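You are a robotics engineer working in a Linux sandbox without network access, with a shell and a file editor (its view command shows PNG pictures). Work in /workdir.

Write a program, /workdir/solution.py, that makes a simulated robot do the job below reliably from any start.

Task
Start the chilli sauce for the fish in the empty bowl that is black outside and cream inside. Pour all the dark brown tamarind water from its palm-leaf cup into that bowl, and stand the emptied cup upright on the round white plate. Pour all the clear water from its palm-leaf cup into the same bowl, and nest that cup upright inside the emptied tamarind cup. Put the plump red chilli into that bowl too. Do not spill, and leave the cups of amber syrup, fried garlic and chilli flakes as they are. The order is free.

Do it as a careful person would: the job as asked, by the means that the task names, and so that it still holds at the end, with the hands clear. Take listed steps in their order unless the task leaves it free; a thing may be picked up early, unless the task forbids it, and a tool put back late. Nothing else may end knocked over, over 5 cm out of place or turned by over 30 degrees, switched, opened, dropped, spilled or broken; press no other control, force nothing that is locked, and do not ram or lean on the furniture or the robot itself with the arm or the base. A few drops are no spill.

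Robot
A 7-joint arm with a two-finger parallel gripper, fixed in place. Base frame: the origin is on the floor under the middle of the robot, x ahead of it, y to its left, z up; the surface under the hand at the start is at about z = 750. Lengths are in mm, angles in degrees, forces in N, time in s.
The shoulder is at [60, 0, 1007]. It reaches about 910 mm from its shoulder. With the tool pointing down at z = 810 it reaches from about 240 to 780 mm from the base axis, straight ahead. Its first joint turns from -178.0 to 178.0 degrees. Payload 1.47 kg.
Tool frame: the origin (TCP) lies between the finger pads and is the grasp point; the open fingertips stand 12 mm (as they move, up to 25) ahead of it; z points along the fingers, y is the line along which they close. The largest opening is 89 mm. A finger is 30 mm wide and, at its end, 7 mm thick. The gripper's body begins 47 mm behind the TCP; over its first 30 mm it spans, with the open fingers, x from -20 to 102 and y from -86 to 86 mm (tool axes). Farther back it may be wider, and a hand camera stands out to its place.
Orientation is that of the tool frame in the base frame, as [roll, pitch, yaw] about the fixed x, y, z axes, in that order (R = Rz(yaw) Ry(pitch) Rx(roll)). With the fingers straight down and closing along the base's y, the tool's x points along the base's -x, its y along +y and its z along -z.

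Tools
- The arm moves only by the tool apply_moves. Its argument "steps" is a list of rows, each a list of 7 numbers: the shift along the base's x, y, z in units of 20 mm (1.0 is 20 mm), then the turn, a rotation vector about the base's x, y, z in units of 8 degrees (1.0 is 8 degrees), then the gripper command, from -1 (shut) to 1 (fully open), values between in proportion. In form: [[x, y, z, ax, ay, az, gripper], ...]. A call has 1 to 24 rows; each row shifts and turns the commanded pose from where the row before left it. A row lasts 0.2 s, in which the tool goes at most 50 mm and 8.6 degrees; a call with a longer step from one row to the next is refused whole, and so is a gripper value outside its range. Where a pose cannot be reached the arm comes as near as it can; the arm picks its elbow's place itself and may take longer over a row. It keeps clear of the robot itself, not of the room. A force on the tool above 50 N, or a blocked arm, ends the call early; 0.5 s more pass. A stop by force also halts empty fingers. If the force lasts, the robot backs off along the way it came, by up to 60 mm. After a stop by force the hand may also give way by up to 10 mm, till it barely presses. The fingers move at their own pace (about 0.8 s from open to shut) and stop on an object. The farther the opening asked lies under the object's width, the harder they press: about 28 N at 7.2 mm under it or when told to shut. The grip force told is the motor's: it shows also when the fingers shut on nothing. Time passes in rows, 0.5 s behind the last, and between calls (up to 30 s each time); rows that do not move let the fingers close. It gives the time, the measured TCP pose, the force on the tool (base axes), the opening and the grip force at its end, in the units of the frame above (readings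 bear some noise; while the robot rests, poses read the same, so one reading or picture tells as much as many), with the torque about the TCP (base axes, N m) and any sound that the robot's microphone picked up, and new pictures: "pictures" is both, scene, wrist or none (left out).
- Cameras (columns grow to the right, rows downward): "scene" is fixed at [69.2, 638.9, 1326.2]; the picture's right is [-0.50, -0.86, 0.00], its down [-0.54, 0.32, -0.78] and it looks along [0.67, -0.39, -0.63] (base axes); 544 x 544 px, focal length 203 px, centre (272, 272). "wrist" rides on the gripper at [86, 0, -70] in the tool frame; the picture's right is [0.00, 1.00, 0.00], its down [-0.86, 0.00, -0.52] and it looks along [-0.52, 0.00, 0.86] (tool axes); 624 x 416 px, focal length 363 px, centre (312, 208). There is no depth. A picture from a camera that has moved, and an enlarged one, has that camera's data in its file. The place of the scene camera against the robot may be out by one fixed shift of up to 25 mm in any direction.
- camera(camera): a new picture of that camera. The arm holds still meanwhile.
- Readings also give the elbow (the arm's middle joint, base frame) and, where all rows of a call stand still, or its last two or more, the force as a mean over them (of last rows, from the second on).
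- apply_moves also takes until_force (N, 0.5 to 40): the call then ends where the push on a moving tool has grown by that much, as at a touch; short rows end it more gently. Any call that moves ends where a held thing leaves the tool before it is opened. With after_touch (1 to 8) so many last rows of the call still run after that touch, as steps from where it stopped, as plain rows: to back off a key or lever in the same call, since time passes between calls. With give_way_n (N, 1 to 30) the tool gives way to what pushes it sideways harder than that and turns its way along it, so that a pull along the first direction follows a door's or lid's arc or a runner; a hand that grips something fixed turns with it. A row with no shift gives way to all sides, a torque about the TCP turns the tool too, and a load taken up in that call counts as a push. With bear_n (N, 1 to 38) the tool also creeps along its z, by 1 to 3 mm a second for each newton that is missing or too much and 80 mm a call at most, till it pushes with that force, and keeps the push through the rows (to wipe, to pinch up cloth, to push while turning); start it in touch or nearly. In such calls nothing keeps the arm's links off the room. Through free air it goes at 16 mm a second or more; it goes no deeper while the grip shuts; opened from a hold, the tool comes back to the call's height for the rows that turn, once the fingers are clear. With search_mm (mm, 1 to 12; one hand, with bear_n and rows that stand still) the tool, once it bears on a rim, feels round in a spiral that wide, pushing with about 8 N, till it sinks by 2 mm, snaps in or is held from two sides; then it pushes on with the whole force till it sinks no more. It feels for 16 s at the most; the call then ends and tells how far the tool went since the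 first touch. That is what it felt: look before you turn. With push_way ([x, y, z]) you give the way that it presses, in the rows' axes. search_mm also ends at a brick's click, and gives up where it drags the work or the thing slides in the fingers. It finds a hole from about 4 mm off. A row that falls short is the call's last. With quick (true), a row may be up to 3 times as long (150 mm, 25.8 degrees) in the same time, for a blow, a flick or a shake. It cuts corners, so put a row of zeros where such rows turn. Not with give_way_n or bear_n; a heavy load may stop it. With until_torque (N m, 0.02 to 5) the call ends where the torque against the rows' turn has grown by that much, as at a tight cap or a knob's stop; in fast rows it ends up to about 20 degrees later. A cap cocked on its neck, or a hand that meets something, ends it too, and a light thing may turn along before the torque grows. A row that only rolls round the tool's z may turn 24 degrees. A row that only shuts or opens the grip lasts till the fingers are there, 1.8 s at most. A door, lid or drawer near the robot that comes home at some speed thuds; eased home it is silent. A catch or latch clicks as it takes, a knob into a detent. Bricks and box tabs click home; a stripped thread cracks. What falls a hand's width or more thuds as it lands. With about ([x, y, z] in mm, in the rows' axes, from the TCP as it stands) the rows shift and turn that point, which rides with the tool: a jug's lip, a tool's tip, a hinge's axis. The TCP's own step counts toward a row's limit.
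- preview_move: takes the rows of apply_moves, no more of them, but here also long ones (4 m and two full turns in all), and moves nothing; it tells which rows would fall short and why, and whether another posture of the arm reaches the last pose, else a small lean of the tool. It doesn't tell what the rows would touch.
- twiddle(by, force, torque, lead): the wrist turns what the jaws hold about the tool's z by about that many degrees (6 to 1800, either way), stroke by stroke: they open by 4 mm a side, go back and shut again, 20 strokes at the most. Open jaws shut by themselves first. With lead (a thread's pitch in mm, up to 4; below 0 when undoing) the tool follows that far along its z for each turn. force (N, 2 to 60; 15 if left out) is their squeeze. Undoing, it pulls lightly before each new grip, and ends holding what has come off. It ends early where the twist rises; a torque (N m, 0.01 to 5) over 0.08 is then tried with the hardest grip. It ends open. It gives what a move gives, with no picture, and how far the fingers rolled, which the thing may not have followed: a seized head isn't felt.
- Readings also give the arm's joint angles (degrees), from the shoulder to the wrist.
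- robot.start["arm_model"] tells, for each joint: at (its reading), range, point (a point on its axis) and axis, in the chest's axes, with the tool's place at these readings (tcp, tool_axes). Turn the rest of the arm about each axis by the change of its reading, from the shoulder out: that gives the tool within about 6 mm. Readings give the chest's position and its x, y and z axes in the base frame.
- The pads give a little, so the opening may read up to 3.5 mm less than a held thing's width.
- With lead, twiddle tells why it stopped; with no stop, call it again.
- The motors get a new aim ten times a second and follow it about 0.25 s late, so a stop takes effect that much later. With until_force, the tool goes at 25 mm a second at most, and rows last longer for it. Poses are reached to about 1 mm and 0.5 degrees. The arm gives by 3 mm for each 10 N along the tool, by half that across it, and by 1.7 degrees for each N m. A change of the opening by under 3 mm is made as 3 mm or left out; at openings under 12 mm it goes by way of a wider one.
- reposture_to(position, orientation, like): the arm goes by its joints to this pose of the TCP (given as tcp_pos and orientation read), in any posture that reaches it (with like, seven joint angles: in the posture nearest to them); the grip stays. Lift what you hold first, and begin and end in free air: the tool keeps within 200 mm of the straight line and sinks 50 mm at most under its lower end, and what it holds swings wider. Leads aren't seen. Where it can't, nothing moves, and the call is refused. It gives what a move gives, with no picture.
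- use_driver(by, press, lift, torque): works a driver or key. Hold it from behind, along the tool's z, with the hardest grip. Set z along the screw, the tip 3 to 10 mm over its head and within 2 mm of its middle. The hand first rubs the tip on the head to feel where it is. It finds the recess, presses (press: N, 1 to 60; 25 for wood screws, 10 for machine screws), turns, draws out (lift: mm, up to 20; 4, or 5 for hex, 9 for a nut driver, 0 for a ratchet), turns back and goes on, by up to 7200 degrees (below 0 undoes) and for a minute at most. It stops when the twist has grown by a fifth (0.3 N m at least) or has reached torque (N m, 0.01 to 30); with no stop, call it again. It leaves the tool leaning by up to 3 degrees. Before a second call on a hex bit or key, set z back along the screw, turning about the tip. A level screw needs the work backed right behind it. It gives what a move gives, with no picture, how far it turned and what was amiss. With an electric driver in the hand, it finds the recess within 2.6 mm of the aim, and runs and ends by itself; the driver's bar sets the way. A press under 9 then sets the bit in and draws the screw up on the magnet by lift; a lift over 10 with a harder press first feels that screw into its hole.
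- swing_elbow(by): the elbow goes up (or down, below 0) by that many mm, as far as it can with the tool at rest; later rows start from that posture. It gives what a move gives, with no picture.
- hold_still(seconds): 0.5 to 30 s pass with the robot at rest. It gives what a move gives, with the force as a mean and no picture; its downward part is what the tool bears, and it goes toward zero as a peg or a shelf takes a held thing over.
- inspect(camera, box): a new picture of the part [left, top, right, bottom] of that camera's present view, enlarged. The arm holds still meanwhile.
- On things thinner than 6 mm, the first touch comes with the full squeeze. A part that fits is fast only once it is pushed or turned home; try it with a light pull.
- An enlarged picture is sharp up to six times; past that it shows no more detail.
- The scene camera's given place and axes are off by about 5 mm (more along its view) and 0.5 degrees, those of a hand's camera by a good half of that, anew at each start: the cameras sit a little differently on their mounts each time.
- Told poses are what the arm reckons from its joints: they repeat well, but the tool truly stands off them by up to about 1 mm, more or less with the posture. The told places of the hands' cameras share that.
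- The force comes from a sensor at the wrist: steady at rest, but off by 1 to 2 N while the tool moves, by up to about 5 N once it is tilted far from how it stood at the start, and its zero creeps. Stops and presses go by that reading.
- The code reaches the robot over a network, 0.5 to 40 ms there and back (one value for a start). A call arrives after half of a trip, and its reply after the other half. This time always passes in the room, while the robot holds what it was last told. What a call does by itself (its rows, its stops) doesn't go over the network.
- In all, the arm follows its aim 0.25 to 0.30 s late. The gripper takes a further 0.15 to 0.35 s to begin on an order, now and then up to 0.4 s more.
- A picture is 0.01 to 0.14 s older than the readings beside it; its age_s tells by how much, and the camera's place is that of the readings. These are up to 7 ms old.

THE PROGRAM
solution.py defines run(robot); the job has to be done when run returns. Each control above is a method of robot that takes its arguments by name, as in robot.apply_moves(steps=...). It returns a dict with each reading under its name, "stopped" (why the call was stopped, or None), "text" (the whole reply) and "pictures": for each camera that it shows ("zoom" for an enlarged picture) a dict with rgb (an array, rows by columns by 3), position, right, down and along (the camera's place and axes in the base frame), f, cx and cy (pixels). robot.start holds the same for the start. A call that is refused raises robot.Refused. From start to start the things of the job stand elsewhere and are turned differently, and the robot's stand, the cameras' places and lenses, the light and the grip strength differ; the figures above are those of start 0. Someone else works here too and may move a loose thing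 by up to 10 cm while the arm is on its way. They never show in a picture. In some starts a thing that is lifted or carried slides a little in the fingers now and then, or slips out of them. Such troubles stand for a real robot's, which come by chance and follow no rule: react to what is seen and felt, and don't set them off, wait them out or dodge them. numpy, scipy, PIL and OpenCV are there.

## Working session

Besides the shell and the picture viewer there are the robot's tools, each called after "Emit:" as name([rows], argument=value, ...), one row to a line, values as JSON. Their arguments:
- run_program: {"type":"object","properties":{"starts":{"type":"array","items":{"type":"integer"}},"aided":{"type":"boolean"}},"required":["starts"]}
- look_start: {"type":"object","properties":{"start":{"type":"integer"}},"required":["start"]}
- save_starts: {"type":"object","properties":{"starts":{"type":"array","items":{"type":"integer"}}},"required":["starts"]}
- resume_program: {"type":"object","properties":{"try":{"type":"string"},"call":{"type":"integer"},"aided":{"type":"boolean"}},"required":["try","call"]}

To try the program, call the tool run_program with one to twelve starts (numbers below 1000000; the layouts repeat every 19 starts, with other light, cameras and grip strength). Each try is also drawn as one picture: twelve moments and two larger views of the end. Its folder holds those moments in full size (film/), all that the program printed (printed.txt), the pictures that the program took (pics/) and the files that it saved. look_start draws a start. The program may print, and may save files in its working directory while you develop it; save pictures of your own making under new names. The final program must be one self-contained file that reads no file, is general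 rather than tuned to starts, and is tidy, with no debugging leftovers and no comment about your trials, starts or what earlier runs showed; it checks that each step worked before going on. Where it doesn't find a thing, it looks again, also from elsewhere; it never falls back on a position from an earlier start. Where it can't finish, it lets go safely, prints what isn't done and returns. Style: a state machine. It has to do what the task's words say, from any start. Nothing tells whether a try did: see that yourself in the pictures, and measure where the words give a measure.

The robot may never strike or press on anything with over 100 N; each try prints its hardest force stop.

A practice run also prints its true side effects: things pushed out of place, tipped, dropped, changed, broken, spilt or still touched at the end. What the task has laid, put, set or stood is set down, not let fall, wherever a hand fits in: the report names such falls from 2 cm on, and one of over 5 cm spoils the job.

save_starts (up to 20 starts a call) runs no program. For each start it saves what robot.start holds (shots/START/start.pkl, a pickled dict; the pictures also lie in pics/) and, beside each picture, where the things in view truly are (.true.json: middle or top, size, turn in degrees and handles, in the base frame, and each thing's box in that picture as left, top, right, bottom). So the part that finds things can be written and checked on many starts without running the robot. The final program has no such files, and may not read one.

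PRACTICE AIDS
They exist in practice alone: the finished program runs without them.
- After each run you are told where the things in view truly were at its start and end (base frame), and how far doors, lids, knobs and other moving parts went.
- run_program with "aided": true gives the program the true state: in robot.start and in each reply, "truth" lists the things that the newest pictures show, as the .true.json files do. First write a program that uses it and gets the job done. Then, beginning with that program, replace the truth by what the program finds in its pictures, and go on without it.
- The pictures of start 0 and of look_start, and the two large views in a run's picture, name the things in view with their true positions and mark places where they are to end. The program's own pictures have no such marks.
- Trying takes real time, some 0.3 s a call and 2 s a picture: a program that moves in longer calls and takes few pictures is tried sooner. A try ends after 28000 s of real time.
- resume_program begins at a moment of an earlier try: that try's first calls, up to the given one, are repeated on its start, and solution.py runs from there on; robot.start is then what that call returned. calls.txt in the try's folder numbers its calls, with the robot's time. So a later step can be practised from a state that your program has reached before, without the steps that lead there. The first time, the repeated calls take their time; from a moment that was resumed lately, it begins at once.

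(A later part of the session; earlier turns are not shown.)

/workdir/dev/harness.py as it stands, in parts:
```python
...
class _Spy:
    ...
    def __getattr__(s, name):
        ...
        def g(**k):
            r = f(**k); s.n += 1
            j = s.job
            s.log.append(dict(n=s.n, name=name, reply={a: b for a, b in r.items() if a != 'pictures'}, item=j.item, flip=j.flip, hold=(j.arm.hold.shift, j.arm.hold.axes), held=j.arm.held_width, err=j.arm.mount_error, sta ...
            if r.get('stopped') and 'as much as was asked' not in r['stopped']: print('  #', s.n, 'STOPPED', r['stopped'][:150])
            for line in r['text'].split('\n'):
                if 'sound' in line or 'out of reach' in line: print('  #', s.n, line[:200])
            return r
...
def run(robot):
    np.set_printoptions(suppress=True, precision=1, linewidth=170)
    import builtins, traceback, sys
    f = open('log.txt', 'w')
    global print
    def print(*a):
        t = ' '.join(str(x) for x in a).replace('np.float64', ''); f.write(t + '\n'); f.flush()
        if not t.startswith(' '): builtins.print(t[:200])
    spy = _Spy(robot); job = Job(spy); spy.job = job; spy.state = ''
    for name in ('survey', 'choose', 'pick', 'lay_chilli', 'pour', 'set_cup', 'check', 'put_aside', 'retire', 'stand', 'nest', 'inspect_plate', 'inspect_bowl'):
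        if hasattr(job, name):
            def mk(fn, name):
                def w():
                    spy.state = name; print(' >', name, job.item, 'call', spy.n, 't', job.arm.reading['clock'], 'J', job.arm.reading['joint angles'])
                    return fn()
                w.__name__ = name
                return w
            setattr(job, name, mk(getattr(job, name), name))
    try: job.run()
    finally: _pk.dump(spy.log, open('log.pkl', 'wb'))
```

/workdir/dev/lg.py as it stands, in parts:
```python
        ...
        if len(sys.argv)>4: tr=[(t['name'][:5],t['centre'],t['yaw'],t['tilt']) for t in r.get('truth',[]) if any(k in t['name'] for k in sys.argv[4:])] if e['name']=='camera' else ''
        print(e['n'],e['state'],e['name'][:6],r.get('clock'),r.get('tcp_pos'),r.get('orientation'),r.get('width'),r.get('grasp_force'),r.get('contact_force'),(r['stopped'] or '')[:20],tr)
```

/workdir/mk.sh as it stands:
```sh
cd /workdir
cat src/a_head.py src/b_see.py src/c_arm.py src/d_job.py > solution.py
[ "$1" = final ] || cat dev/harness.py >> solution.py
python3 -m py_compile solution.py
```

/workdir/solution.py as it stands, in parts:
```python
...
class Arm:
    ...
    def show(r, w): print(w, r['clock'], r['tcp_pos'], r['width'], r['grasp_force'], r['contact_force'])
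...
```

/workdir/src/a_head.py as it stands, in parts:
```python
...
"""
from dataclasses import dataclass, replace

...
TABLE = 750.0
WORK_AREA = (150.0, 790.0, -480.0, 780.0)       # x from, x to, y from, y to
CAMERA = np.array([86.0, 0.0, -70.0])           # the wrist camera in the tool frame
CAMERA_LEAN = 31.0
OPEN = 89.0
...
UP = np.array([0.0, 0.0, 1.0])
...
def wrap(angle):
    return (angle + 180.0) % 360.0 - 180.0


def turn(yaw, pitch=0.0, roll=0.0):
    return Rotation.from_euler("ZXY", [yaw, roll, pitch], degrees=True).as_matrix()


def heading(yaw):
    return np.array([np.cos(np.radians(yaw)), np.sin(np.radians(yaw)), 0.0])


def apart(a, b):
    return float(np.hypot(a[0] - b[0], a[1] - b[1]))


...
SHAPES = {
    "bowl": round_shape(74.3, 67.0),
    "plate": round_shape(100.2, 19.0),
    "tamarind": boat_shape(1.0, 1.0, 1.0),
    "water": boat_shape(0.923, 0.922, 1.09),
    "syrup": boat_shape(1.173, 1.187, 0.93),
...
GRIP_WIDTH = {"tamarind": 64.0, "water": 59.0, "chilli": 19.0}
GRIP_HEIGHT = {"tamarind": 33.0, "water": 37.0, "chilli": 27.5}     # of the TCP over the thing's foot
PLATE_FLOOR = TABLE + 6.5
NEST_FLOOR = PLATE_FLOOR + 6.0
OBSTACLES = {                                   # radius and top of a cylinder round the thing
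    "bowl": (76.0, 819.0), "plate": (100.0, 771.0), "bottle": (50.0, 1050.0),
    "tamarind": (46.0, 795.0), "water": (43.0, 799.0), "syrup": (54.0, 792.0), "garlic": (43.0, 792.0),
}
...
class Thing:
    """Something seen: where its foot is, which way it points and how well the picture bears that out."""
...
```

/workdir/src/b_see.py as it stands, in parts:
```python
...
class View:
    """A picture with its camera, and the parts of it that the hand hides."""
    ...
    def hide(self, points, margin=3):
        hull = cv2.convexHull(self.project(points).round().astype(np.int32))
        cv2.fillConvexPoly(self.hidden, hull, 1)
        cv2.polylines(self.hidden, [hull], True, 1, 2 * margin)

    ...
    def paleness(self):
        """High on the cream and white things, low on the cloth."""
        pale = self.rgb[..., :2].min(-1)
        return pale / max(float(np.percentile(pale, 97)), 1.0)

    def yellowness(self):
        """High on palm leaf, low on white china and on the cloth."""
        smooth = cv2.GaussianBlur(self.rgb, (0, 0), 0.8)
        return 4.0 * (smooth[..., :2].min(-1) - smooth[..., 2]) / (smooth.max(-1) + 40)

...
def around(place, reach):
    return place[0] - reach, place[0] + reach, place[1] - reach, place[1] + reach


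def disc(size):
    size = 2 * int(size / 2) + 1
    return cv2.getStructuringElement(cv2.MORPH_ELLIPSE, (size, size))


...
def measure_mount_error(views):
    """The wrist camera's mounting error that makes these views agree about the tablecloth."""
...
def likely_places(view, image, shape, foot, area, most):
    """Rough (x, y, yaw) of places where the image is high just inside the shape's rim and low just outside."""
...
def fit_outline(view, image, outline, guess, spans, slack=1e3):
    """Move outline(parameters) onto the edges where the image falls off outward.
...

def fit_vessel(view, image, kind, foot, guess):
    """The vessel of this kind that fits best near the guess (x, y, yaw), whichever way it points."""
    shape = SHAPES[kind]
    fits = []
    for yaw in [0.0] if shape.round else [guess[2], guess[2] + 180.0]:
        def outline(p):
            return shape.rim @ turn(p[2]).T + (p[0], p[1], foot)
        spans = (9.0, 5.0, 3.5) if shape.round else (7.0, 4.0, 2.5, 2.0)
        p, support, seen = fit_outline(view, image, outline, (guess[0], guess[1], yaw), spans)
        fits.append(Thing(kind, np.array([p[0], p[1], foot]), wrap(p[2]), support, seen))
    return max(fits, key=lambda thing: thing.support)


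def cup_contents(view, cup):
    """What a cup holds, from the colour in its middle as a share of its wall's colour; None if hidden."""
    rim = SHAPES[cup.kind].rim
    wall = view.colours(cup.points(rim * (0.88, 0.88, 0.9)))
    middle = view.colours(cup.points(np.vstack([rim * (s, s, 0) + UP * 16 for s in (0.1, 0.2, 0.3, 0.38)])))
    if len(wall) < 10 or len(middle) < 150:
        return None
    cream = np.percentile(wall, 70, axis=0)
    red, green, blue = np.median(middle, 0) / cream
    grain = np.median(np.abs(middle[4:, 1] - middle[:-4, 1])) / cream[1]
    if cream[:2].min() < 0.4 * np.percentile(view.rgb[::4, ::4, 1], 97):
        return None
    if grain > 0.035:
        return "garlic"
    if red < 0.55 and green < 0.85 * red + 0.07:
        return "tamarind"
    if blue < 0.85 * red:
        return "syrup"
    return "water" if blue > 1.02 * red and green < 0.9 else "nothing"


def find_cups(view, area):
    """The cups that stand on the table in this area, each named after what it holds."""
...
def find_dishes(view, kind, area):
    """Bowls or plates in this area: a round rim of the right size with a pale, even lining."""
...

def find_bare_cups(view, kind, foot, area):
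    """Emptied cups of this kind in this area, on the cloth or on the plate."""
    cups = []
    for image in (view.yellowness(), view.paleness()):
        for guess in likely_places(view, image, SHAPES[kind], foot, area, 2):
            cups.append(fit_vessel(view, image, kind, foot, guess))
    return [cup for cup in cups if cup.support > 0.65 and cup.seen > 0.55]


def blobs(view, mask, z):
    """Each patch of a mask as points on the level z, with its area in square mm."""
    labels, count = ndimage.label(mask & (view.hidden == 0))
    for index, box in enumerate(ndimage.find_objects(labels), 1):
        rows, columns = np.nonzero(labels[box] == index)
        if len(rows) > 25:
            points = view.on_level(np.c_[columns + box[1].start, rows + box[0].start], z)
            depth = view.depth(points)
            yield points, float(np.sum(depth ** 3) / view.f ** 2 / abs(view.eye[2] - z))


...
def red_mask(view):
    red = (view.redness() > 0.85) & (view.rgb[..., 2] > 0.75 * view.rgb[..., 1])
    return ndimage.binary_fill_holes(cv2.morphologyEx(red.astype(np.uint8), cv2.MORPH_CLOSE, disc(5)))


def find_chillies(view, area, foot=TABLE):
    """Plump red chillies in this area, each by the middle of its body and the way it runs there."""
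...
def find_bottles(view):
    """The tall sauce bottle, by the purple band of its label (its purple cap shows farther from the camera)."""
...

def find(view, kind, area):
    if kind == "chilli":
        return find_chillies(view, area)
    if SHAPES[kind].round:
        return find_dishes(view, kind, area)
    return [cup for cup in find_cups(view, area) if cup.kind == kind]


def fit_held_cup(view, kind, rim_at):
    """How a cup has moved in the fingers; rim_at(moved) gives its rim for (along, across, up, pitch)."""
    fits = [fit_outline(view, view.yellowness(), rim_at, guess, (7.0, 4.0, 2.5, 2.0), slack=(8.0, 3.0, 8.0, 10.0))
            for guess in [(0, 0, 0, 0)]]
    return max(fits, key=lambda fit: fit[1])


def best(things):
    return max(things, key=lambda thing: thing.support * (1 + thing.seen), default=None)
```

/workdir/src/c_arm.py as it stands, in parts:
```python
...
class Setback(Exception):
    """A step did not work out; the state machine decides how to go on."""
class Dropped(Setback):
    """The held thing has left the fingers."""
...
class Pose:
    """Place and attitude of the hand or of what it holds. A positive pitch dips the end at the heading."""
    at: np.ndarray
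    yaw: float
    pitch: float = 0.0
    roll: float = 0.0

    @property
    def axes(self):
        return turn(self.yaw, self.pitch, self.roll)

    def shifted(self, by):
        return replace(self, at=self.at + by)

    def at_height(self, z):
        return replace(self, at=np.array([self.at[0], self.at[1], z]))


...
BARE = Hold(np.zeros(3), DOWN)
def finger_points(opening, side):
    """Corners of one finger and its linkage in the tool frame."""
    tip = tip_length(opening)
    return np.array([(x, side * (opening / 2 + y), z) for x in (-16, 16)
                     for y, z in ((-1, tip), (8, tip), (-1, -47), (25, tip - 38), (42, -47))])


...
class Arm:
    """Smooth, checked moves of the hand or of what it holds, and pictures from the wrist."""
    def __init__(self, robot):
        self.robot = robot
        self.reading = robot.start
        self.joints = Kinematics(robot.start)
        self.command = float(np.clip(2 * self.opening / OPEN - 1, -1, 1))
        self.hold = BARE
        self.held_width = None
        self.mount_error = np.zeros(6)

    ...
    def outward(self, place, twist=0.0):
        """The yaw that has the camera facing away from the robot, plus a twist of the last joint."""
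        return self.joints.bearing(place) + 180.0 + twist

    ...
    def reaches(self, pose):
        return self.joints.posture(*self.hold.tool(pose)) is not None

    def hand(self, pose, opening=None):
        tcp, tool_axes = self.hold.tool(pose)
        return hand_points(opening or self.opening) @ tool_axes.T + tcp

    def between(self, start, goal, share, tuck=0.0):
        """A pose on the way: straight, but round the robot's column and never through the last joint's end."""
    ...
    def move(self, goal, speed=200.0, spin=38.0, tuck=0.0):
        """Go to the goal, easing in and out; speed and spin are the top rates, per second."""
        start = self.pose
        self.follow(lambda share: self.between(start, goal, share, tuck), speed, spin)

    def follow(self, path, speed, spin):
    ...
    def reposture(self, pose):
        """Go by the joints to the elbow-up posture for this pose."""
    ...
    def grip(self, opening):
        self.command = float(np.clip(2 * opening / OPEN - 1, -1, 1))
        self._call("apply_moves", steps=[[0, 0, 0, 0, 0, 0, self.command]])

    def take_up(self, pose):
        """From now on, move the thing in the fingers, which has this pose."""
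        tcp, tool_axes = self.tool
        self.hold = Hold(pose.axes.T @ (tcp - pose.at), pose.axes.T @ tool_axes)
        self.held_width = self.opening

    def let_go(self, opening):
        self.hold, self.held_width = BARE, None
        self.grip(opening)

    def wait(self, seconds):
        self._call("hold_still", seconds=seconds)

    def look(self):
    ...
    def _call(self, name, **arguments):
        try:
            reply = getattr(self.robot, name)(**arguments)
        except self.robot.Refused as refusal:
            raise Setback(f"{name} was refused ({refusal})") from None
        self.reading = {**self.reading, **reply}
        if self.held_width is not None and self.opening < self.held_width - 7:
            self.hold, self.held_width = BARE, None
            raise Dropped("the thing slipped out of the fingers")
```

View /tmp/a.png

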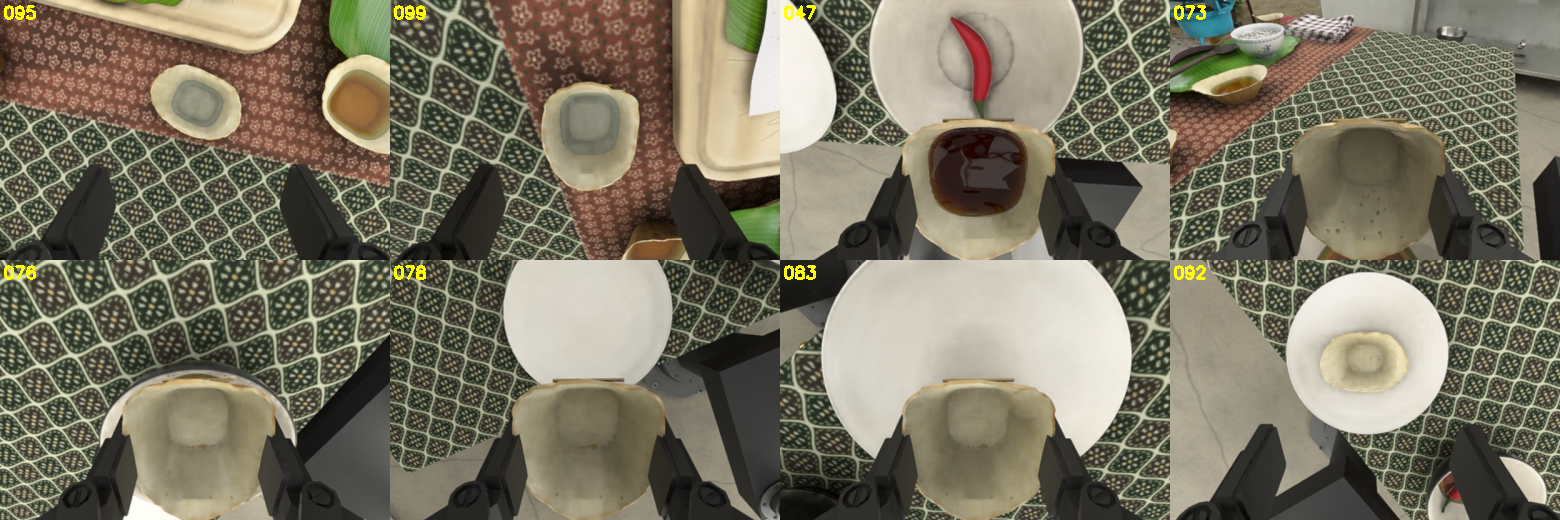

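```bash
cd /workdir; cat > dev/lib.py <<'E'
import sys,json,pickle,glob,time
for f in ('a_head','b_see','c_arm'): exec(open(f'/workdir/src/{f}.py').read())
np.set_printoptions(suppress=True, precision=2, linewidth=170)
def loadpic(base):
    d=json.load(open(base+'.json')); d['rgb']=np.ascontiguousarray(cv2.imread(base+'.png')[:,:,::-1]); return d
def toolpose(pic):
    r,d,a=[np.array(pic[k]) for k in ('right','down','along')]
    s,c=0.5185,0.855
    R=np.stack([-c*d-s*a,r,-s*d+c*a],1); return np.array(pic['position'])-R@CAMERA,R
def runviews(run):
    """camera calls of a run: (log entry, last reading, view)"""
    L=pickle.load(open(run+'/log.pkl','rb'))
    fs=sorted(glob.glob(run+'/pics/*_wrist.png'))[1:]
    out=[]; last=None; k=0
    for e in L:
        if 'tcp_pos' in e['reply']: last=e['reply']
        if e['name']=='camera':
            def mkv(f=fs[k],last=last,e=e):
                pic=loadpic(f[:-4]); v=View(pic,L[-1]['err'])
                tcp=np.array(last['tcp_pos']); R=Rotation.from_euler('xyz',last['orientation'],degrees=True).as_matrix()
                for s in (1,-1): v.hide(finger_points(last['width'],s)@R.T+tcp)
                v.tool=(tcp,R); v.file=f
                return v
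            out.append((e,last,mkv)); k+=1
    return out
def tru(e,name):
    for t in e['reply'].get('truth',[]):
        if t['name']==name: return t
E
python3 - <<'E'
exec(open('dev/lib.py').read())
V=runviews('runs/006_start0'); e,l,mk=V[-1]; v=mk(); t=tru(e,'water cup'); print(t,v.file)
im=v.paleness()
for g in likely_places(v,im,SHAPES['tamarind'],TABLE,around(t['centre'],130),8):
    c=fit_vessel(v,im,'tamarind',TABLE,g); c2=fit_vessel(v,im,'water',TABLE,g); print(g,c,cup_contents(v,c),c2,cup_contents(v,c2))
E
```

```text
{'name': 'water cup', 'centre': [625.0, 127.0, 774.0], 'size': [96.0, 59.0, 48.0], 'yaw': -103.0, 'tilt': 0, 'foot_top_z': [750.0, 798.0]} runs/006_start0/pics/099_wrist.png
(np.float64(717.9), np.float64(109.9), 90) Thing(kind='tamarind', at=array([717.06, 114.19, 750.  ]), yaw=np.float64(92.1178352139309), support=0.3758949021840675, seen=0.5416666666666666) nothing Thing(kind='water', at=array([718.24, 108.43, 750.  ]), yaw=np.float64(-81.06242015641465), support=0.3553962071364391, seen=0.5) nothing
(np.float64(630.4), np.float64(117.4), 105) Thing(kind='tamarind', at=array([626.18, 120.39, 750.  ]), yaw=np.float64(-93.63567833733669), support=0.5697652180101247, seen=1.0) water Thing(kind='water', at=array([626.82, 122.56, 750.  ]), yaw=np.float64(94.51231889675284), support=0.49274077830756075, seen=1.0) water
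(np.float64(717.9), np.float64(154.9), 90) Thing(kind='tamarind', at=array([721.79, 161.95, 750.  ]), yaw=np.float64(-92.017440074187), support=0.3223956624389902, seen=0.4583333333333333) nothing Thing(kind='water', at=array([718.  , 157.69, 750.  ]), yaw=np.float64(-94.26787606066324), support=0.27730734679377983, seen=0.5138888888888888) nothing
```

```bash
cd /workdir; python3 - <<'E'
import re
def sub(fn,a,b):
    s=open(fn).read(); assert s.count(a)==1,(fn,a,s.count(a)); open(fn,'w').write(s.replace(a,b))
B='src/b_see.py'; C='src/c_arm.py'; A='src/a_head.py'
s=open(B).read()
i=s.index('def fit_vessel'); j=s.index('def cup_contents')
s=s[:i]+'''def refit(view, image, thing):
    """The thing, moved to where its rim fits the picture best."""
    shape, foot = SHAPES[thing.kind], thing.at[2]
    spans = (9.0, 5.0, 3.5) if shape.round else (7.0, 4.0, 2.5, 2.0)
    (x, y, yaw), support, seen = fit_outline(
        view, image, lambda p: shape.rim @ turn(p[2]).T + (p[0], p[1], foot), (*thing.at[:2], thing.yaw), spans)
    return Thing(thing.kind, np.array([x, y, foot]), wrap(yaw), support, seen)


def fit_vessel(view, image, kind, foot, guess):
    """The vessel of this kind that fits best near the guess (x, y, yaw), whichever way it points."""
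    fits = []
    for turns in [(0,)] if SHAPES[kind].round else [(0, 180), (25, 205, -25, 155)]:
        fits += [refit(view, image, Thing(kind, np.array([*guess[:2], foot]), guess[2] + more)) for more in turns]
        fit = max(fits, key=lambda thing: thing.support)
        if not 0.3 < fit.support < 0.85:
            break
    return fit


'''+s[j:]
i=s.index('def find_bare_cups'); j=s.index('def blobs')
s=s[:i]+'''def find_emptied_cups(view, kind, foot, area):
    """Cups of this kind with nothing dark in them that stand at this height, on the cloth or on the plate."""
    image = view.paleness() if foot == TABLE else view.yellowness()
    cups = [fit_vessel(view, image, kind, foot, guess)
            for guess in likely_places(view, image, SHAPES[kind], foot, area, 4)]
    return [cup for cup in cups
            if cup.support > 0.7 and cup.seen > 0.55 and cup_contents(view, cup) in ("nothing", "water")]


def is_bare(view, place, reach):
    """Whether only tablecloth shows round this place."""
    plan, places = view.plan(view.paleness(), TABLE + 10, around(place, reach), 2.5)
    near = np.linalg.norm(places[..., :2] - place[:2], axis=-1) < reach
    solid = cv2.morphologyEx(np.nan_to_num(plan, nan=1.0), cv2.MORPH_OPEN, disc(7))
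    return bool(solid[near].max() < 0.55)


'''+s[j:]
i=s.index('def find(view'); j=s.index('def fit_held_cup')
s=s[:i]+'''def chilli_shows_in(view, bowl):
    patches = blobs(view, red_mask(view), TABLE + 20)
    return sum(size for points, size in patches if apart(points.mean(0), bowl.at) < 50) > 250


'''+s[j:]
open(B,'w').write(s)

sub(C,'''    def take_up(self, pose):''','''    def close_on(self, width, force):
        """Close step by step on a thing of about this width, until the grip is firm enough to hold it."""
        for opening in np.arange(width + 7, width - 12, -3.0):
            self.grip(opening)
            if self.reading["grasp_force"] >= force:
                return abs(self.opening - width) < 7
        return False

    def take_up(self, pose):''')
sub(C,'''        self.held_width = self.opening

    def let_go(self, opening):
        self.hold, self.held_width = BARE, None
        self.grip(opening)
''','''
    def let_go(self, opening):
        """Ease the grip first, so that the thing settles between the fingers, then open."""
        self.hold = BARE
        self.grip(self.opening + 3.5)
        self.grip(opening)
''')
sub(C,'''        self.held_width = None
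        self.mount''','''        self.mount''')
sub(C,'''    @property
    def tool(self):''','''    @property
    def holding(self):
        return self.hold is not BARE

    @property
    def tool(self):''')
sub(C,'''        if self.held_width is not None and self.opening < self.held_width - 7:
            self.hold, self.held_width = BARE, None
            raise Dropped("the thing slipped out of the fingers")
''','''        if self.holding and self.reading["grasp_force"] < 2.0:
            self._regain_grip()

    def _regain_grip(self):
        """Tighten a grip that has gone slack; if the fingers meet nothing, the thing is gone."""
        hold, stopped, self.hold = self.hold, self.reading["stopped"], BARE
        for _ in range(2):
            self.grip(max(self.opening - 3.5, 4.0))
            if self.reading["grasp_force"] >= 2.0:
                self.hold, self.reading["stopped"] = hold, stopped
                return
        raise Dropped("the thing slipped out of the fingers")
''')
sub(A,'''PLATE_FLOOR = TABLE''','''GRIP_FORCE = {"tamarind": 22.0, "water": 22.0, "chilli": 5.0}
NEST_GRIP_HEIGHT = 46.0                         # keeps the fingertips above the lower cup's rim
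PLATE_FLOOR = TABLE''')
E
cat > src/d_job.py <<'E'
# ---------------------------------------------------------------- the job

CUPS = ("tamarind", "water")
CLEAR = 842.0                                   # whatever travels keeps its underside above this
SURVEY = [np.array([490.0, y, TABLE]) for y in (150.0, 470.0, -170.0)]
POUR_TILT = 80.0
GOALS = {
    "chilli placed": "the chilli is not in the bowl",
    "tamarind poured": "the tamarind water is not all in the bowl",
    "tamarind placed": "the tamarind cup does not stand on the plate",
    "water poured": "the clear water is not all in the bowl",
    "water placed": "the water cup is not nested in the tamarind cup",
}


class Job:
    """The state machine. Each state is a method that checks its own work and returns the next state."""

    def __init__(self, robot):
        self.arm = Arm(robot)
        self.things = {}                        # the latest sight of each thing
        self.done = set()
        self.tries = Counter()
        self.item = None                        # what is being handled
        self.flip = 0.0                         # 180 when the held cup's high end is at the heading
        self.view = None                        # the latest picture

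    def run(self):
        state = self.survey
        while state is not None:
            try:
                state = state()
            except Setback as setback:
                print(f"{state.__name__}: {setback}")
                state = self.recover(state)
        for goal, lack in GOALS.items():
            if goal not in self.done:
                print(f"Not done: {lack}.")

    def recover(self, failed):
        """Back off into free air and choose the state to go on with."""
        arm = self.arm
        self.tries[failed.__name__, self.item] += 1
        again = self.tries[failed.__name__, self.item] < 3
        try:
            self.back_off()
        except Setback as setback:
            print(f"back_off: {setback}")
        if failed == self.retire:
            return self.retire if again else None
        if failed == self.survey:
            return self.survey if again else self.retire
        if not arm.holding:
            return self.choose if failed != self.check or again else self.retire
        if again and failed != self.pick:
            return failed
        return self.park if failed != self.park else self.retire

    # ------------------------------------------------------------ states

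    def survey(self):
        """Photograph the table from above, calibrate the camera on the cloth and note where things are."""
        arm = self.arm
        views = [arm.look()]
        arm.grip(OPEN)
        for place in SURVEY:
            pose = self.viewpoint(place, 520.0, 180.0, CAMERA_LEAN, CAMERA_LEAN)
            if place is SURVEY[0]:
                arm.reposture(pose)
            else:
                arm.move(pose)
            views.append(arm.look())
        arm.mount_error = measure_mount_error(views)
        seen = [thing for view in views[1:] for thing in (
            find_cups(view, WORK_AREA) + find_dishes(view, "bowl", WORK_AREA) + find_dishes(view, "plate", WORK_AREA)
            + find_chillies(view, WORK_AREA) + find_bottles(view))]
        for kind in {thing.kind for thing in seen}:
            self.things[kind] = best([thing for thing in seen if thing.kind == kind])
        return self.choose

    def choose(self):
        """Take up the next part of the job that is still open."""
        for item in ("chilli",) + CUPS:
            waiting = item == "water" and "water poured" in self.done and "tamarind placed" not in self.done
            if f"{item} placed" not in self.done and not waiting and self.tries[item] < 7:
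                self.tries[item] += 1
                self.item = item
                return self.pick
        return self.check

    def pick(self):
        """Find the item, grip it from above and lift it."""
        arm, kind = self.arm, self.item
        opening = 52.0 if kind == "chilli" else OPEN
        arm.grip(opening)
        thing = self.search(kind, 230.0)
        for _ in range(4):
            grasp = self.plan_grasp(thing, opening)
            self.travel(grasp.shifted(UP * 52))
            nearer = self.spot(kind, self.look(), thing.at) or self.search(kind, 260.0)
            moved, thing = apart(nearer.at, thing.at), nearer
            if moved < 8 and apart(arm.pose.at, thing.at) < 15:
                break
        else:
            raise Setback(f"the {kind} does not stay in one place")
        grasp = self.plan_grasp(thing, opening, near=grasp.yaw)
        arm.move(grasp.shifted(UP * 45))
        if arm.lower(grasp) and arm.pose.at[2] > grasp.at[2] + 4:
            raise Setback("the fingers met something on the way down")
        if not arm.close_on(GRIP_WIDTH[kind], GRIP_FORCE[kind]):
            raise Setback(f"the fingers did not close on the {kind}")
        self.flip = 0.0 if abs(wrap(thing.yaw - grasp.yaw)) < 90 else 180.0
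        across = heading(grasp.yaw + 90)
        centred = thing.at + across * ((arm.pose.at - thing.at) @ across)
        arm.take_up(Pose(centred, grasp.yaw))
        self.follow_cup()
        del self.things[kind]
        arm.move(arm.pose.at_height(CLEAR), speed=70.0)
        self.follow_cup()
        if kind == "chilli":
            return self.lay_chilli
        if f"{kind} poured" not in self.done:
            return self.pour
        return self.stand if kind == "tamarind" else self.nest

    def lay_chilli(self):
        """Lower the chilli into the bowl until it touches, and let go."""
        arm = self.arm

        def over(bowl):
            return self.first_reachable(Pose(bowl.at + UP * (CLEAR - TABLE), arm.outward(bowl.at, twist), pitch)
                                        for pitch in (0, -6, -12) for twist in (0, 30, -30))

        bowl = self.approach("bowl", over)
        arm.move(over(bowl).at_height(TABLE + 55), speed=100.0)
        arm.lower(over(bowl).at_height(TABLE + 8), force=2.5)
        arm.let_go(40.0)
        arm.move(arm.pose.at_height(CLEAR + 40))
        bowl = self.search("bowl", 230.0)
        if not chilli_shows_in(self.view, bowl):
            raise Setback("the chilli does not show in the bowl")
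        self.done.add("chilli placed")
        return self.choose

    def pour(self):
        """Tip the cup over its end, with the lip above the middle of the bowl, until it is empty."""
        arm, kind = self.arm, self.item

        def past(bowl):
            level = self.plan_pour(bowl)(0.0)
            return level.shifted(heading(level.yaw) * 50 + UP * 10)

        tipped = self.plan_pour(self.approach("bowl", past))
        arm.move(tipped(0.0), speed=70.0)
        arm.follow(lambda share: tipped(POUR_TILT * share), speed=60.0, spin=11.0)
        arm.wait(1.5)
        self.follow_cup()
        arm.follow(lambda share: tipped(POUR_TILT * (1 - share)), speed=120.0, spin=25.0)
        self.follow_cup()
        self.done.add(f"{kind} poured")
        return self.stand if kind == "tamarind" else self.park

    def stand(self):
        """Stand the emptied tamarind cup in the middle of the plate."""
        arm = self.arm

        def over(plate):
            return self.first_reachable(Pose(plate.at + UP * 45, arm.outward(plate.at, twist))
                                        for twist in (90, -90, 60, -60, 30, -30, 0))

        self.set_down(over(self.approach("plate", over)).at_height(PLATE_FLOOR), 20.0)
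        self.cup_on_plate("tamarind", PLATE_FLOOR)
        self.done.add("tamarind placed")
        return self.choose

    def park(self):
        """Set the held thing down on bare cloth, to be picked up afresh."""
        arm = self.arm
        places = [np.array([x, y, TABLE]) for x in range(380, 581, 25) for y in range(-200, 451, 25)]

        def merit(place):
            gaps = [apart(place, thing.at) - OBSTACLES[kind][0] for kind, thing in self.things.items() if kind in OBSTACLES]
            return min(gaps + [110.0]) - 0.1 * apart(place, arm.pose.at)

        for _ in range(4):
            place = max(places, key=merit)
            self.look_from(place, 300.0)
            view = self.look()
            free = [spot for spot in places if apart(spot, place) < 80 and is_bare(view, spot, 65.0)]
            if free:
                place = max(free, key=merit)
                seat = self.first_reachable(Pose(place, arm.outward(place, twist)) for twist in (0, 45, -45, 90, -90))
                self.travel(seat.shifted(UP * 40))
                self.set_down(seat, 20.0)
                return self.choose
            places = [spot for spot in places if apart(spot, place) > 80]
        raise Setback("there is no free place on the table")

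    def nest(self):
        """Set the emptied water cup into the tamarind cup, pointing the same way."""
        lower = self.cup_on_plate("tamarind", PLATE_FLOOR)
        seat = self.first_reachable(Pose(lower.at, lower.yaw + self.flip + more) for more in (0, 180))
        self.travel(seat.at_height(NEST_FLOOR + 55))
        self.set_down(seat.at_height(NEST_FLOOR), 42.0)
        upper = self.cup_on_plate("water", NEST_FLOOR)
        print('  nested', lower, upper)
        if apart(upper.at, lower.at) > 10:
            raise Setback("the water cup does not sit in the tamarind cup")
        self.done.add("water placed")
        return self.choose

    def check(self):
        """A last look at the bowl."""
        bowl = self.search("bowl", 260.0)
        print('  chilli shows', chilli_shows_in(self.view, bowl))
        return self.retire

    def retire(self):
        """Let go of anything still held, as low as it goes, and take the hand up out of the way."""
        arm = self.arm
        if arm.holding:
            arm.lower(arm.pose.at_height(TABLE - 5))
            arm.let_go(arm.opening + 20)
        self.back_off()
        self.look_from(SURVEY[0], 450.0)
        return None

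    # ------------------------------------------------------------ handling

    def approach(self, kind, pose_for):
        """Go to pose_for(dish), make sure from there that the dish has stayed put, and return the dish."""
        for _ in range(4):
            dish = self.search(kind, 250.0)
            self.travel(pose_for(dish))
            self.follow_cup()
            view = self.look()
            again = refit(view, view.paleness(), dish)
            print('  confirm', again, apart(again.at, dish.at))
            if again.support > 0.7 and again.seen > 0.15 and apart(again.at, dish.at) < 6:
                return dish
        raise Setback(f"the {kind} does not stay in one place")

    def set_down(self, seat, slow_from):
        """Lower the held thing onto its seat, let go and lift the hand off."""
        arm = self.arm
        self.follow_cup()
        arm.move(seat.shifted(UP * slow_from), speed=80.0)
        touched = arm.lower(seat.shifted(UP * -4), force=2.5)
        print('  set', touched, arm.pose.at[2] - seat.at[2], arm.reading['contact_force'])
        self.follow_cup()
        self.things[self.item] = Thing(self.item, seat.at, seat.yaw + self.flip)
        arm.let_go(arm.opening + 20)
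        self.follow_cup()
        arm.move(arm.pose.shifted(UP * 60), speed=120.0)
        arm.grip(OPEN)

    def back_off(self):
        """Go straight up out of whatever is near, and hold the hand or its load level."""
        arm = self.arm
        if not arm.holding and arm.reading["grasp_force"] > 1.0:
            arm.let_go(min(arm.opening + 20, OPEN))
        pose = arm.pose
        arm.move(pose.shifted(UP * max(10.0, CLEAR - self.underside(pose))), speed=80.0)
        if arm.holding:
            arm.move(Pose(arm.pose.at, pose.yaw), speed=80.0, spin=20.0)

    # ------------------------------------------------------------ looking

    def look(self):
        """A picture with the held thing masked out."""
        self.view = self.arm.look()
        if self.arm.holding:
            self.view.hide(self.held_points(self.arm.pose), margin=6)
        return self.view

    def held_points(self, pose):
        if self.item == "chilli":
            local = np.array([(x, y, 9.0) for x in (-55, 55) for y in (-22, 22)])
        else:
            rim = SHAPES[self.item].rim[::3] @ turn(self.flip).T
            local = np.vstack([rim, rim * (0.45, 0.55, 0.0)])
        return local @ pose.axes.T + pose.at

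    def spot(self, kind, view, near):
        """The thing of this kind in this view, near a place or anywhere; None if it does not show."""
        area = WORK_AREA if near is None else around(near, 130.0)
        if kind == "chilli":
            found = find_chillies(view, area)
        elif kind not in CUPS:
            found = find_dishes(view, kind, area)
        elif f"{kind} poured" not in self.done:
            found = [cup for cup in find_cups(view, area) if cup.kind == kind]
        else:
            found = find_emptied_cups(view, kind, TABLE, area)
        if found:
            self.things[kind] = best(found)
        return best(found)

    def search(self, kind, distance):
        """Look closely at a thing; if it is not there, look from higher up and then over the whole table."""
        for _ in range(3):
            if kind in self.things:
                place = self.things[kind].at
                self.look_from(place + UP * 30, distance)
                thing = self.spot(kind, self.look(), place)
                if thing and apart(thing.at, place) < 45:
                    return thing
                if thing:
                    continue
            last = [self.things.pop(kind).at] if kind in self.things else []
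            for place in last + SURVEY:
                self.look_from(place, 400.0)
                if self.spot(kind, self.look(), None):
                    break
            else:
                break
        raise Setback(f"the {kind} cannot be found")

    def cup_on_plate(self, kind, floor):
        plate = self.search("plate", 270.0)
        cups = find_emptied_cups(self.view, kind, floor, around(plate.at, 70.0))
        print('  on plate', cups)
        if not cups:
            raise Setback(f"the {kind} cup is not on the plate")
        self.things[kind] = best(cups)
        return best(cups)

    def follow_cup(self):
        self.arm.look()

    # ------------------------------------------------------------ planning

    def clearance(self, pose, opening=None, but=()):
        """The least gap between the hand in this pose and the things on the table."""
        points = self.arm.hand(pose, opening)
        gaps = [np.inf]
        for kind, thing in self.things.items():
            if kind in OBSTACLES and kind not in but:
                radius, top = OBSTACLES[kind]
                aside = np.linalg.norm(points[:, :2] - thing.at[:2], axis=1) - radius
                gaps.append(np.maximum(aside, points[:, 2] - top - (thing.at[2] - TABLE)).min())
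        return float(min(gaps))

    def first_reachable(self, poses, gap=12.0):
        for pose in poses:
            if self.arm.reaches(pose) and self.clearance(pose, but=("plate", "bowl") + CUPS) > gap:
                return pose
        raise Setback("the place is out of reach")

    def viewpoint(self, place, distance, yaw, pitch, off_axis):
        """The pose that has the place in view, off_axis degrees from the fingers' direction."""
        pose = Pose(np.zeros(3), yaw, pitch)
        tcp, tool_axes = self.arm.hold.tool(pose)
        ray = turn(0.0, -off_axis) @ UP
        return replace(pose, at=place - tool_axes @ (CAMERA + distance * ray) - tcp)

    def look_from(self, place, distance):
        """Bring the camera about this far from the place; a held cup stays level."""
        arm = self.arm
        lean = float(np.interp(apart(place, arm.joints.shoulder), [330, 520], [0, 25]))
        pitches = [0.0] if arm.holding and self.item in CUPS else [lean, lean + 12, lean - 12]
        now = float(np.clip(arm.twist(arm.pose), -90, 90)) if arm.holding else 0.0
        off_axis = 15.0 if arm.holding else 25.0
        poses = (self.viewpoint(place, distance + further, arm.outward(place, twist), pitch, off_axis)
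                 for further in (0, 50, -50, -100) for pitch in pitches for twist in (now, 0, 45, -45, 90, -90))
        self.travel(self.first_reachable((pose for pose in poses if self.underside(pose) > CLEAR - 12), gap=35.0))

    def underside(self, pose):
        points = self.arm.hand(pose)
        if self.arm.holding:
            points = np.vstack([points, self.held_points(pose)])
        return float(points[:, 2].min())

    def travel(self, goal):
        """Go to the goal above everything low and round the bottle."""
        arm = self.arm
        speed = 110.0 if arm.holding else 220.0

        def raised(pose):
            return pose.shifted(UP * max(0.0, CLEAR - 12 - self.underside(pose)))

        if apart(arm.pose.at, goal.at) < 15 and abs(wrap(arm.pose.yaw - goal.yaw)) < 15:
            arm.move(goal, speed)
            return
        if raised(arm.pose).at[2] > arm.pose.at[2] + 3:
            arm.move(raised(arm.pose), speed)
        start, end = arm.pose, raised(goal)

        def room(tuck):
            return min(self.clearance(arm.between(start, end, share, tuck), but=set(OBSTACLES) - {"bottle"})
                       for share in np.linspace(0.1, 0.9, 9))

        arm.move(end, speed, tuck=max((0.0, 60.0, 130.0), key=lambda tuck: min(room(tuck), 40.0)))
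        if end.at[2] > goal.at[2] + 0.5:
            arm.move(goal, speed)

    def plan_grasp(self, thing, opening, near=None):
        """The grip across the thing that leans least, keeps clear of its neighbours and can be lifted."""
        arm = self.arm
        to_nest = thing.kind == "water" and "water poured" in self.done
        at = thing.at + UP * (NEST_GRIP_HEIGHT if to_nest else GRIP_HEIGHT[thing.kind])
        leans = sorted(((pitch, roll) for pitch in range(-12, 13, 3) for roll in range(-6, 7, 3)),
                       key=lambda lean: abs(lean[0]) + 3 * abs(lean[1]))
        options = []
        for yaw in (thing.yaw, thing.yaw + 180.0):
            if near is not None and abs(wrap(yaw - near)) > 90:
                continue
            for pitch, roll in leans:
                pose = Pose(at, yaw, pitch, roll)
                if abs(arm.twist(pose)) < 160 and arm.reaches(pose) and arm.reaches(pose.shifted(UP * (CLEAR - TABLE))):
                    room = self.clearance(pose, opening, but=(thing.kind,))
                    cost = abs(pitch) + 3 * abs(roll) + abs(arm.twist(pose)) / 20 + 3 * max(0.0, 12 - room)
                    options.append((cost, pose))
                    break
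        if not options:
            raise Setback(f"the {thing.kind} is out of reach")
        return min(options, key=lambda option: option[0])[1]

    def plan_pour(self, bowl):
        """The held cup's pose for each tilt, facing a way in which the arm can tip it fully."""
        arm = self.arm
        rim = SHAPES[self.item].rim @ turn(self.flip).T
        lip = rim[np.argmax(rim[:, 0])]

        def facing(yaw):
            def tipped(tilt):
                height = np.interp(tilt, [0, 35, 80], [CLEAR - 8 + lip[2], 835, 828])
                return Pose(bowl.at + UP * (height - TABLE) - turn(yaw, tilt) @ lip, yaw, tilt)
            return tipped

        side = 1.0 if arm.twist(arm.pose) > -20 else -1.0
        for twist in (90, 105, 75, 120, 60, -90, -105, -75, -120, -60):
            tipped = facing(arm.outward(bowl.at, side * twist))
            poses = [tipped(tilt) for tilt in (0, 30, 60, POUR_TILT + 10)]
            if all(arm.reaches(pose) and self.clearance(pose, but=("bowl",)) > 15 for pose in poses):
                return tipped
        raise Setback("the arm cannot tip the cup over the bowl")


def run(robot):
    Job(robot).run()
E
sed -i 's/^from dataclasses import/from collections import Counter\nfrom dataclasses import/' src/a_head.py
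sed -i "s/held=j.arm.held_width/held=j.arm.holding/; s/'set_cup', 'check', 'put_aside'/'park', 'check'/" dev/harness.py
sh mk.sh
```

```text
(no output)
```

Emit:
run_program(starts=[12,0,1,2], aided=true)

```text
start 12: the program ran to its end; ended at 316 s after 204 calls; force stops 0; side effects: none; picture: runs/010_start12/film.png
truly, at the start (base frame, mm): tamarind cup middle [683.0, 362.0, 772.0], turned -104.0 degrees; cereal bowl middle [475.0, 123.0, 784.0], turned 169.0 degrees; side plate middle [467.0, 421.0, 760.0], turned -146.0 degrees; water cup middle [675.0, 228.0, 774.0], turned 116.0 degrees; plump red chilli middle [455.0, -258.0, 759.0], turned 130.0 degrees
truly, at the end (base frame, mm): tamarind cup middle [470.0, 419.0, 778.0], turned -44.0 degrees; cereal bowl middle [474.0, 123.0, 784.0], turned 169.0 degrees; side plate middle [467.0, 421.0, 760.0], turned -146.0 degrees; water cup middle [470.0, 420.0, 786.0], turned -44.0 degrees; plump red chilli middle [471.0, 125.0, 772.0], turned 159.0 degrees; palm syrup cup middle [712.0, 54.0, 770.0], turned -110.0 degrees
nest: the water cup is not on the plate
pick: the water cannot be found
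pick: the water cannot be found
pick: the water cannot be found
pick: the water cannot be found
pick: the water cannot be found
Not done: the water cup is not nested in the tamarind cup.

start 0: the program ran to its end; ended at 331 s after 212 calls; force stops 0; side effects: none; picture: runs/010_start0/film.png
truly, at the start (base frame, mm): tamarind cup middle [606.0, 247.0, 772.0], turned -175.0 degrees; cereal bowl middle [331.0, 125.0, 784.0], turned 173.0 degrees; side plate middle [304.0, 355.0, 760.0], turned 108.0 degrees; water cup middle [625.0, 127.0, 774.0], turned -103.0 degrees; plump red chilli middle [558.0, -192.0, 759.0], turned -154.0 degrees; palm syrup cup middle [662.0, -46.0, 770.0], turned -110.0 degrees
truly, at the end (base frame, mm): tamarind cup middle [298.0, 360.0, 778.0], turned -34.0 degrees; cereal bowl middle [331.0, 125.0, 784.0], turned 173.0 degrees; side plate middle [304.0, 355.0, 760.0], turned 108.0 degrees; water cup middle [297.0, 360.0, 786.0], turned -33.0 degrees; plump red chilli middle [328.0, 122.0, 771.0], turned -157.0 degrees; cap middle [637.0, 521.0, 1034.0], turned -90.0 degrees; garlic cup middle [626.0, 370.0, 770.0], turned 28.0 degrees; palm syrup cup middle [662.0, -46.0, 770.0], turned -110.0 degrees; small banana leaf middle [772.0, 255.0, 771.0], its own corners [[715.0, 347.0, 775.0], [714.0, 170.0, 774.0], [828.0, 165.0, 770.0], [838.0, 341.0, 770.0]], 100% lying open
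nest: the water cup is not on the plate
pick: the water cannot be found
pick: the water cannot be found
pick: the water cannot be found
pick: the water cannot be found
pick: the water cannot be found
Not done: the water cup is not nested in the tamarind cup.

start 1: the program ran to its end; ended at 317 s after 203 calls; force stops 0; side effects: none; picture: runs/010_start1/film.png
truly, at the start (base frame, mm): tamarind cup middle [620.0, 214.0, 772.0], turned 5.0 degrees; cereal bowl middle [321.0, -62.0, 784.0], turned -139.0 degrees; side plate middle [405.0, 219.0, 760.0], turned 116.0 degrees; water cup middle [542.0, 16.0, 774.0], turned 175.0 degrees; plump red chilli middle [592.0, -196.0, 759.0], turned -3.0 degrees; cap middle [637.0, 521.0, 1034.0], turned -90.0 degrees; fish sauce bottle middle [637.0, 521.0, 895.0], turned -90.0 degrees; garlic cup middle [625.0, 370.0, 770.0], turned 28.0 degrees
truly, at the end (base frame, mm): tamarind cup middle [406.0, 222.0, 778.0], turned 121.0 degrees; cereal bowl middle [321.0, -62.0, 784.0], turned -139.0 degrees; side plate middle [405.0, 219.0, 760.0], turned 116.0 degrees; water cup middle [406.0, 222.0, 786.0], turned 122.0 degrees; plump red chilli middle [324.0, -63.0, 772.0], turned -7.0 degrees; cap middle [637.0, 521.0, 1034.0], turned -90.0 degrees; garlic cup middle [625.0, 370.0, 770.0], turned 28.0 degrees; palm syrup cup middle [662.0, -46.0, 770.0], turned -110.0 degrees; small banana leaf middle [772.0, 255.0, 771.0], its own corners [[714.0, 347.0, 775.0], [714.0, 170.0, 774.0], [828.0, 165.0, 770.0], [838.0, 341.0, 770.0]], 100% lying open
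nest: the water cup is not on the plate
pick: the water cannot be found
pick: the water cannot be found
pick: the water cannot be found
pick: the water cannot be found
pick: the water cannot be found
Not done: the water cup is not nested in the tamarind cup.

start 2: the program ran to its end; ended at 426 s after 292 calls; force stops 0; side effects: none; picture: runs/010_start2/film.png
truly, at the start (base frame, mm): tamarind cup middle [573.0, 274.0, 772.0], turned 153.0 degrees; cereal bowl middle [327.0, 159.0, 784.0], turned 151.0 degrees; side plate middle [309.0, 516.0, 760.0], turned 42.0 degrees; water cup middle [522.0, 136.0, 774.0], turned -27.0 degrees; plump red chilli middle [558.0, -259.0, 759.0], turned -98.0 degrees
truly, at the end (base frame, mm): tamarind cup middle [572.0, 271.0, 772.0], turned 153.0 degrees; cereal bowl middle [327.0, 159.0, 784.0], turned 151.0 degrees; side plate middle [309.0, 516.0, 760.0], turned 42.0 degrees; water cup middle [521.0, 134.0, 774.0], turned -27.0 degrees; plump red chilli middle [331.0, 159.0, 770.0], turned 35.0 degrees; palm syrup cup middle [662.0, 4.0, 770.0], turned -110.0 degrees; cap middle [637.0, 571.0, 1034.0], turned -90.0 degrees
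pick: the fingers did not close on the tamarind
pick: the fingers did not close on the tamarind
pick: the fingers did not close on the tamarind
pick: the fingers did not close on the tamarind
pick: the fingers did not close on the tamarind
pick: the fingers did not close on the tamarind
pick: the fingers did not close on the tamarind
pick: the fingers did not close on the water
pick: the fingers did not close on the water
pick: the fingers did not close on the water
pick: the fingers did not close on the water
pick: the fingers did not close on the water
pick: the fingers did not close on the water
pick: the fingers did not close on the water
Not done: the tamarind water is not all in the bowl.
Not done: the tamarind cup does not stand on the plate.
Not done: the clear water is not all in the bowl.
Not done: the water cup is not nested in the tamarind cup.
```

```bash
cd /workdir; grep -v '^ >' runs/010_start12/log.txt | cut -c1-250 | head -20; python3 - <<'E'
import pickle
for r in ('010_start2','010_start0'):
    L=pickle.load(open(f'runs/{r}/log.pkl','rb')); k=0
    for e in L:
        x=e['reply']
        if e['state']=='pick' and x.get('grasp_force',0)>0.5 and k<12: print(r,e['n'],e['item'],x['width'],x['grasp_force']); k+=1
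E
cat > dev/inhand.py <<'E'
exec(open('/workdir/dev/lib.py').read())
N={'tamarind':'tamarind cup','water':'water cup','chilli':'plump red chilli'}
for run in sys.argv[1:]:
    print(run)
    for e,l,mk in runviews(run):
        if e['held'] and tru(e,N[e['item']]):
            t=tru(e,N[e['item']]); R=Rotation.from_euler('xyz',l['orientation'],degrees=True).as_matrix()
            d=R.T@(np.array(t['centre'])-l['tcp_pos'])
            print('  ',e['n'],e['state'],e['item'],d.round(0),'tilt',t['tilt'],'handtilt',round(np.degrees(np.arccos(-R[2,2]))),l['width'],l['grasp_force'])
E
python3 dev/inhand.py runs/010_start0
```

```text
  confirm Thing(kind='bowl', at=array([474.7, 121.2, 750. ]), yaw=(4.57685023384991), support=0.9951053707680786, seen=0.6777777777777778) 0.7137825349134373
  confirm Thing(kind='bowl', at=array([473.8, 121.9, 750. ]), yaw=(-16.505407353104488), support=0.9972889626366039, seen=0.5444444444444444) 0.40396089332005325
  confirm Thing(kind='plate', at=array([467.7, 420.3, 750. ]), yaw=(-7.286823883327372), support=0.9953872182899556, seen=0.4222222222222222) 0.062106467996743873
  set True -0.1999999999999318 [-0.4, -0.1, 0.3]
  on plate [Thing(kind='tamarind', at=array([468.3, 420.6, 756.5]), yaw=(-44.54177931991239), support=0.9682427955875208, seen=1.0)]
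  confirm Thing(kind='bowl', at=array([473.1, 122.5, 750. ]), yaw=(-3.8380735028644324), support=0.9941560156399054, seen=0.6222222222222222) 0.2486807828844667
  set True 0.20005947034985638 [0.0, 0.4, 0.7]
  on plate [Thing(kind='tamarind', at=array([468.8, 420.4, 756.5]), yaw=(-44.56029770793947), support=0.9626290124092665, seen=1.0)]
  set True -0.7008820347161873 [-0.3, 0.5, 0.6]
  on plate []
nest: the water cup is not on the plate
pick: the water cannot be found
pick: the water cannot be found
pick: the water cannot be found
pick: the water cannot be found
pick: the water cannot be found
  chilli shows True
Not done: the water cup is not nested in the tamarind cup.
010_start2 19 chilli 20.8 1.5
010_start2 20 chilli 20.5 6.0
010_start2 22 chilli 20.5 6.3
010_start2 48 tamarind 64.0 3.7
010_start2 49 tamarind 64.0 19.3
010_start2 50 tamarind 64.0 18.8
010_start2 51 tamarind 64.0 19.3
010_start2 66 tamarind 64.0 4.2
010_start2 67 tamarind 64.0 18.8
010_start2 68 tamarind 64.0 18.9
010_start2 69 tamarind 64.0 19.3
010_start2 84 tamarind 64.0 3.7
010_start0 27 chilli 20.7 1.8
010_start0 28 chilli 20.1 9.7
010_start0 30 chilli 20.1 10.4
010_start0 55 tamarind 63.9 16.7
010_start0 56 tamarind 63.9 17.6
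010_start0 57 tamarind 63.9 27.6
010_start0 59 tamarind 63.9 26.9
010_start0 102 water 58.8 17.4
010_start0 103 water 58.8 18.2
010_start0 104 water 58.8 27.6
010_start0 106 water 58.8 27.3
010_start0 143 water 59.1 18.8
runs/010_start0
   29 pick chilli [-13.  -5.  17.] tilt 0 handtilt 0 20.1 9.7
   31 pick chilli [-13.  -6.  18.] tilt 0 handtilt 0 20.1 10.4
   33 lay_chilli chilli [-12.  -6.  18.] tilt 0 handtilt 0 20.1 9.9
   35 lay_chilli chilli [-13.  -5.  17.] tilt 0 handtilt 1 20.1 9.9
   36 lay_chilli chilli [-13.  -5.  17.] tilt 0 handtilt 1 20.1 9.9
   58 pick tamarind [ 1.  0. 12.] tilt 0 handtilt 0 63.9 27.6
   60 pick tamarind [ 2.  0. 12.] tilt 0 handtilt 0 63.9 26.9
   62 pour tamarind [ 2. -0. 11.] tilt 0 handtilt 0 63.9 26.6
   64 pour tamarind [ 2.  0. 11.] tilt 0 handtilt 1 63.9 27.6
   65 pour tamarind [ 2.  0. 11.] tilt 0 handtilt 1 63.9 27.6
   70 pour tamarind [ 1.  1. 11.] tilt 80 handtilt 80 63.9 26.7
   72 pour tamarind [ 2. -0. 11.] tilt 0 handtilt 0 63.9 26.8
   74 stand tamarind [ 2.  0. 12.] tilt 0 handtilt 0 63.9 26.9
   78 stand tamarind [ 2. -0. 11.] tilt 0 handtilt 0 63.9 27.4
   79 stand tamarind [ 2. -0. 11.] tilt 0 handtilt 0 63.9 27.4
   80 stand tamarind [ 2. -0. 11.] tilt 0 handtilt 0 63.9 27.4
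   83 stand tamarind [ 2. -1. 11.] tilt 0 handtilt 0 63.9 26.7
   105 pick water [ 1. -1. 13.] tilt 0 handtilt 0 58.8 27.6
   107 pick water [ 2.  0. 12.] tilt 0 handtilt 0 58.8 27.3
   109 pour water [ 2. -0. 12.] tilt 0 handtilt 0 58.8 26.4
   111 pour water [ 1. -0. 12.] tilt 0 handtilt 1 58.8 27.4
   112 pour water [ 1. -0. 12.] tilt 0 handtilt 1 58.8 27.4
   117 pour water [ 1. -0. 12.] tilt 80 handtilt 80 58.8 27.4
   119 pour water [ 1. -1. 13.] tilt 0 handtilt 1 58.8 27.0
   121 park water [ 1.  0. 13.] tilt 0 handtilt 0 58.8 27.1
   124 park water [ 1. -1. 13.] tilt 0 handtilt 1 58.8 27.6
   127 park water [ 1. -0. 13.] tilt 0 handtilt 0 58.8 27.3
   146 pick water [ 2. -0. 23.] tilt 0 handtilt 0 59.1 27.6
   148 pick water [ 2. -0. 23.] tilt 0 handtilt 0 59.1 27.3
   150 nest water [ 2. -1. 23.] tilt 0 handtilt 0 59.1 27.2
   153 nest water [ 2. -0. 22.] tilt 0 handtilt 1 59.1 27.2
   156 nest water [ 3. -0. 22.] tilt 3 handtilt 0 59.1 27.5
```

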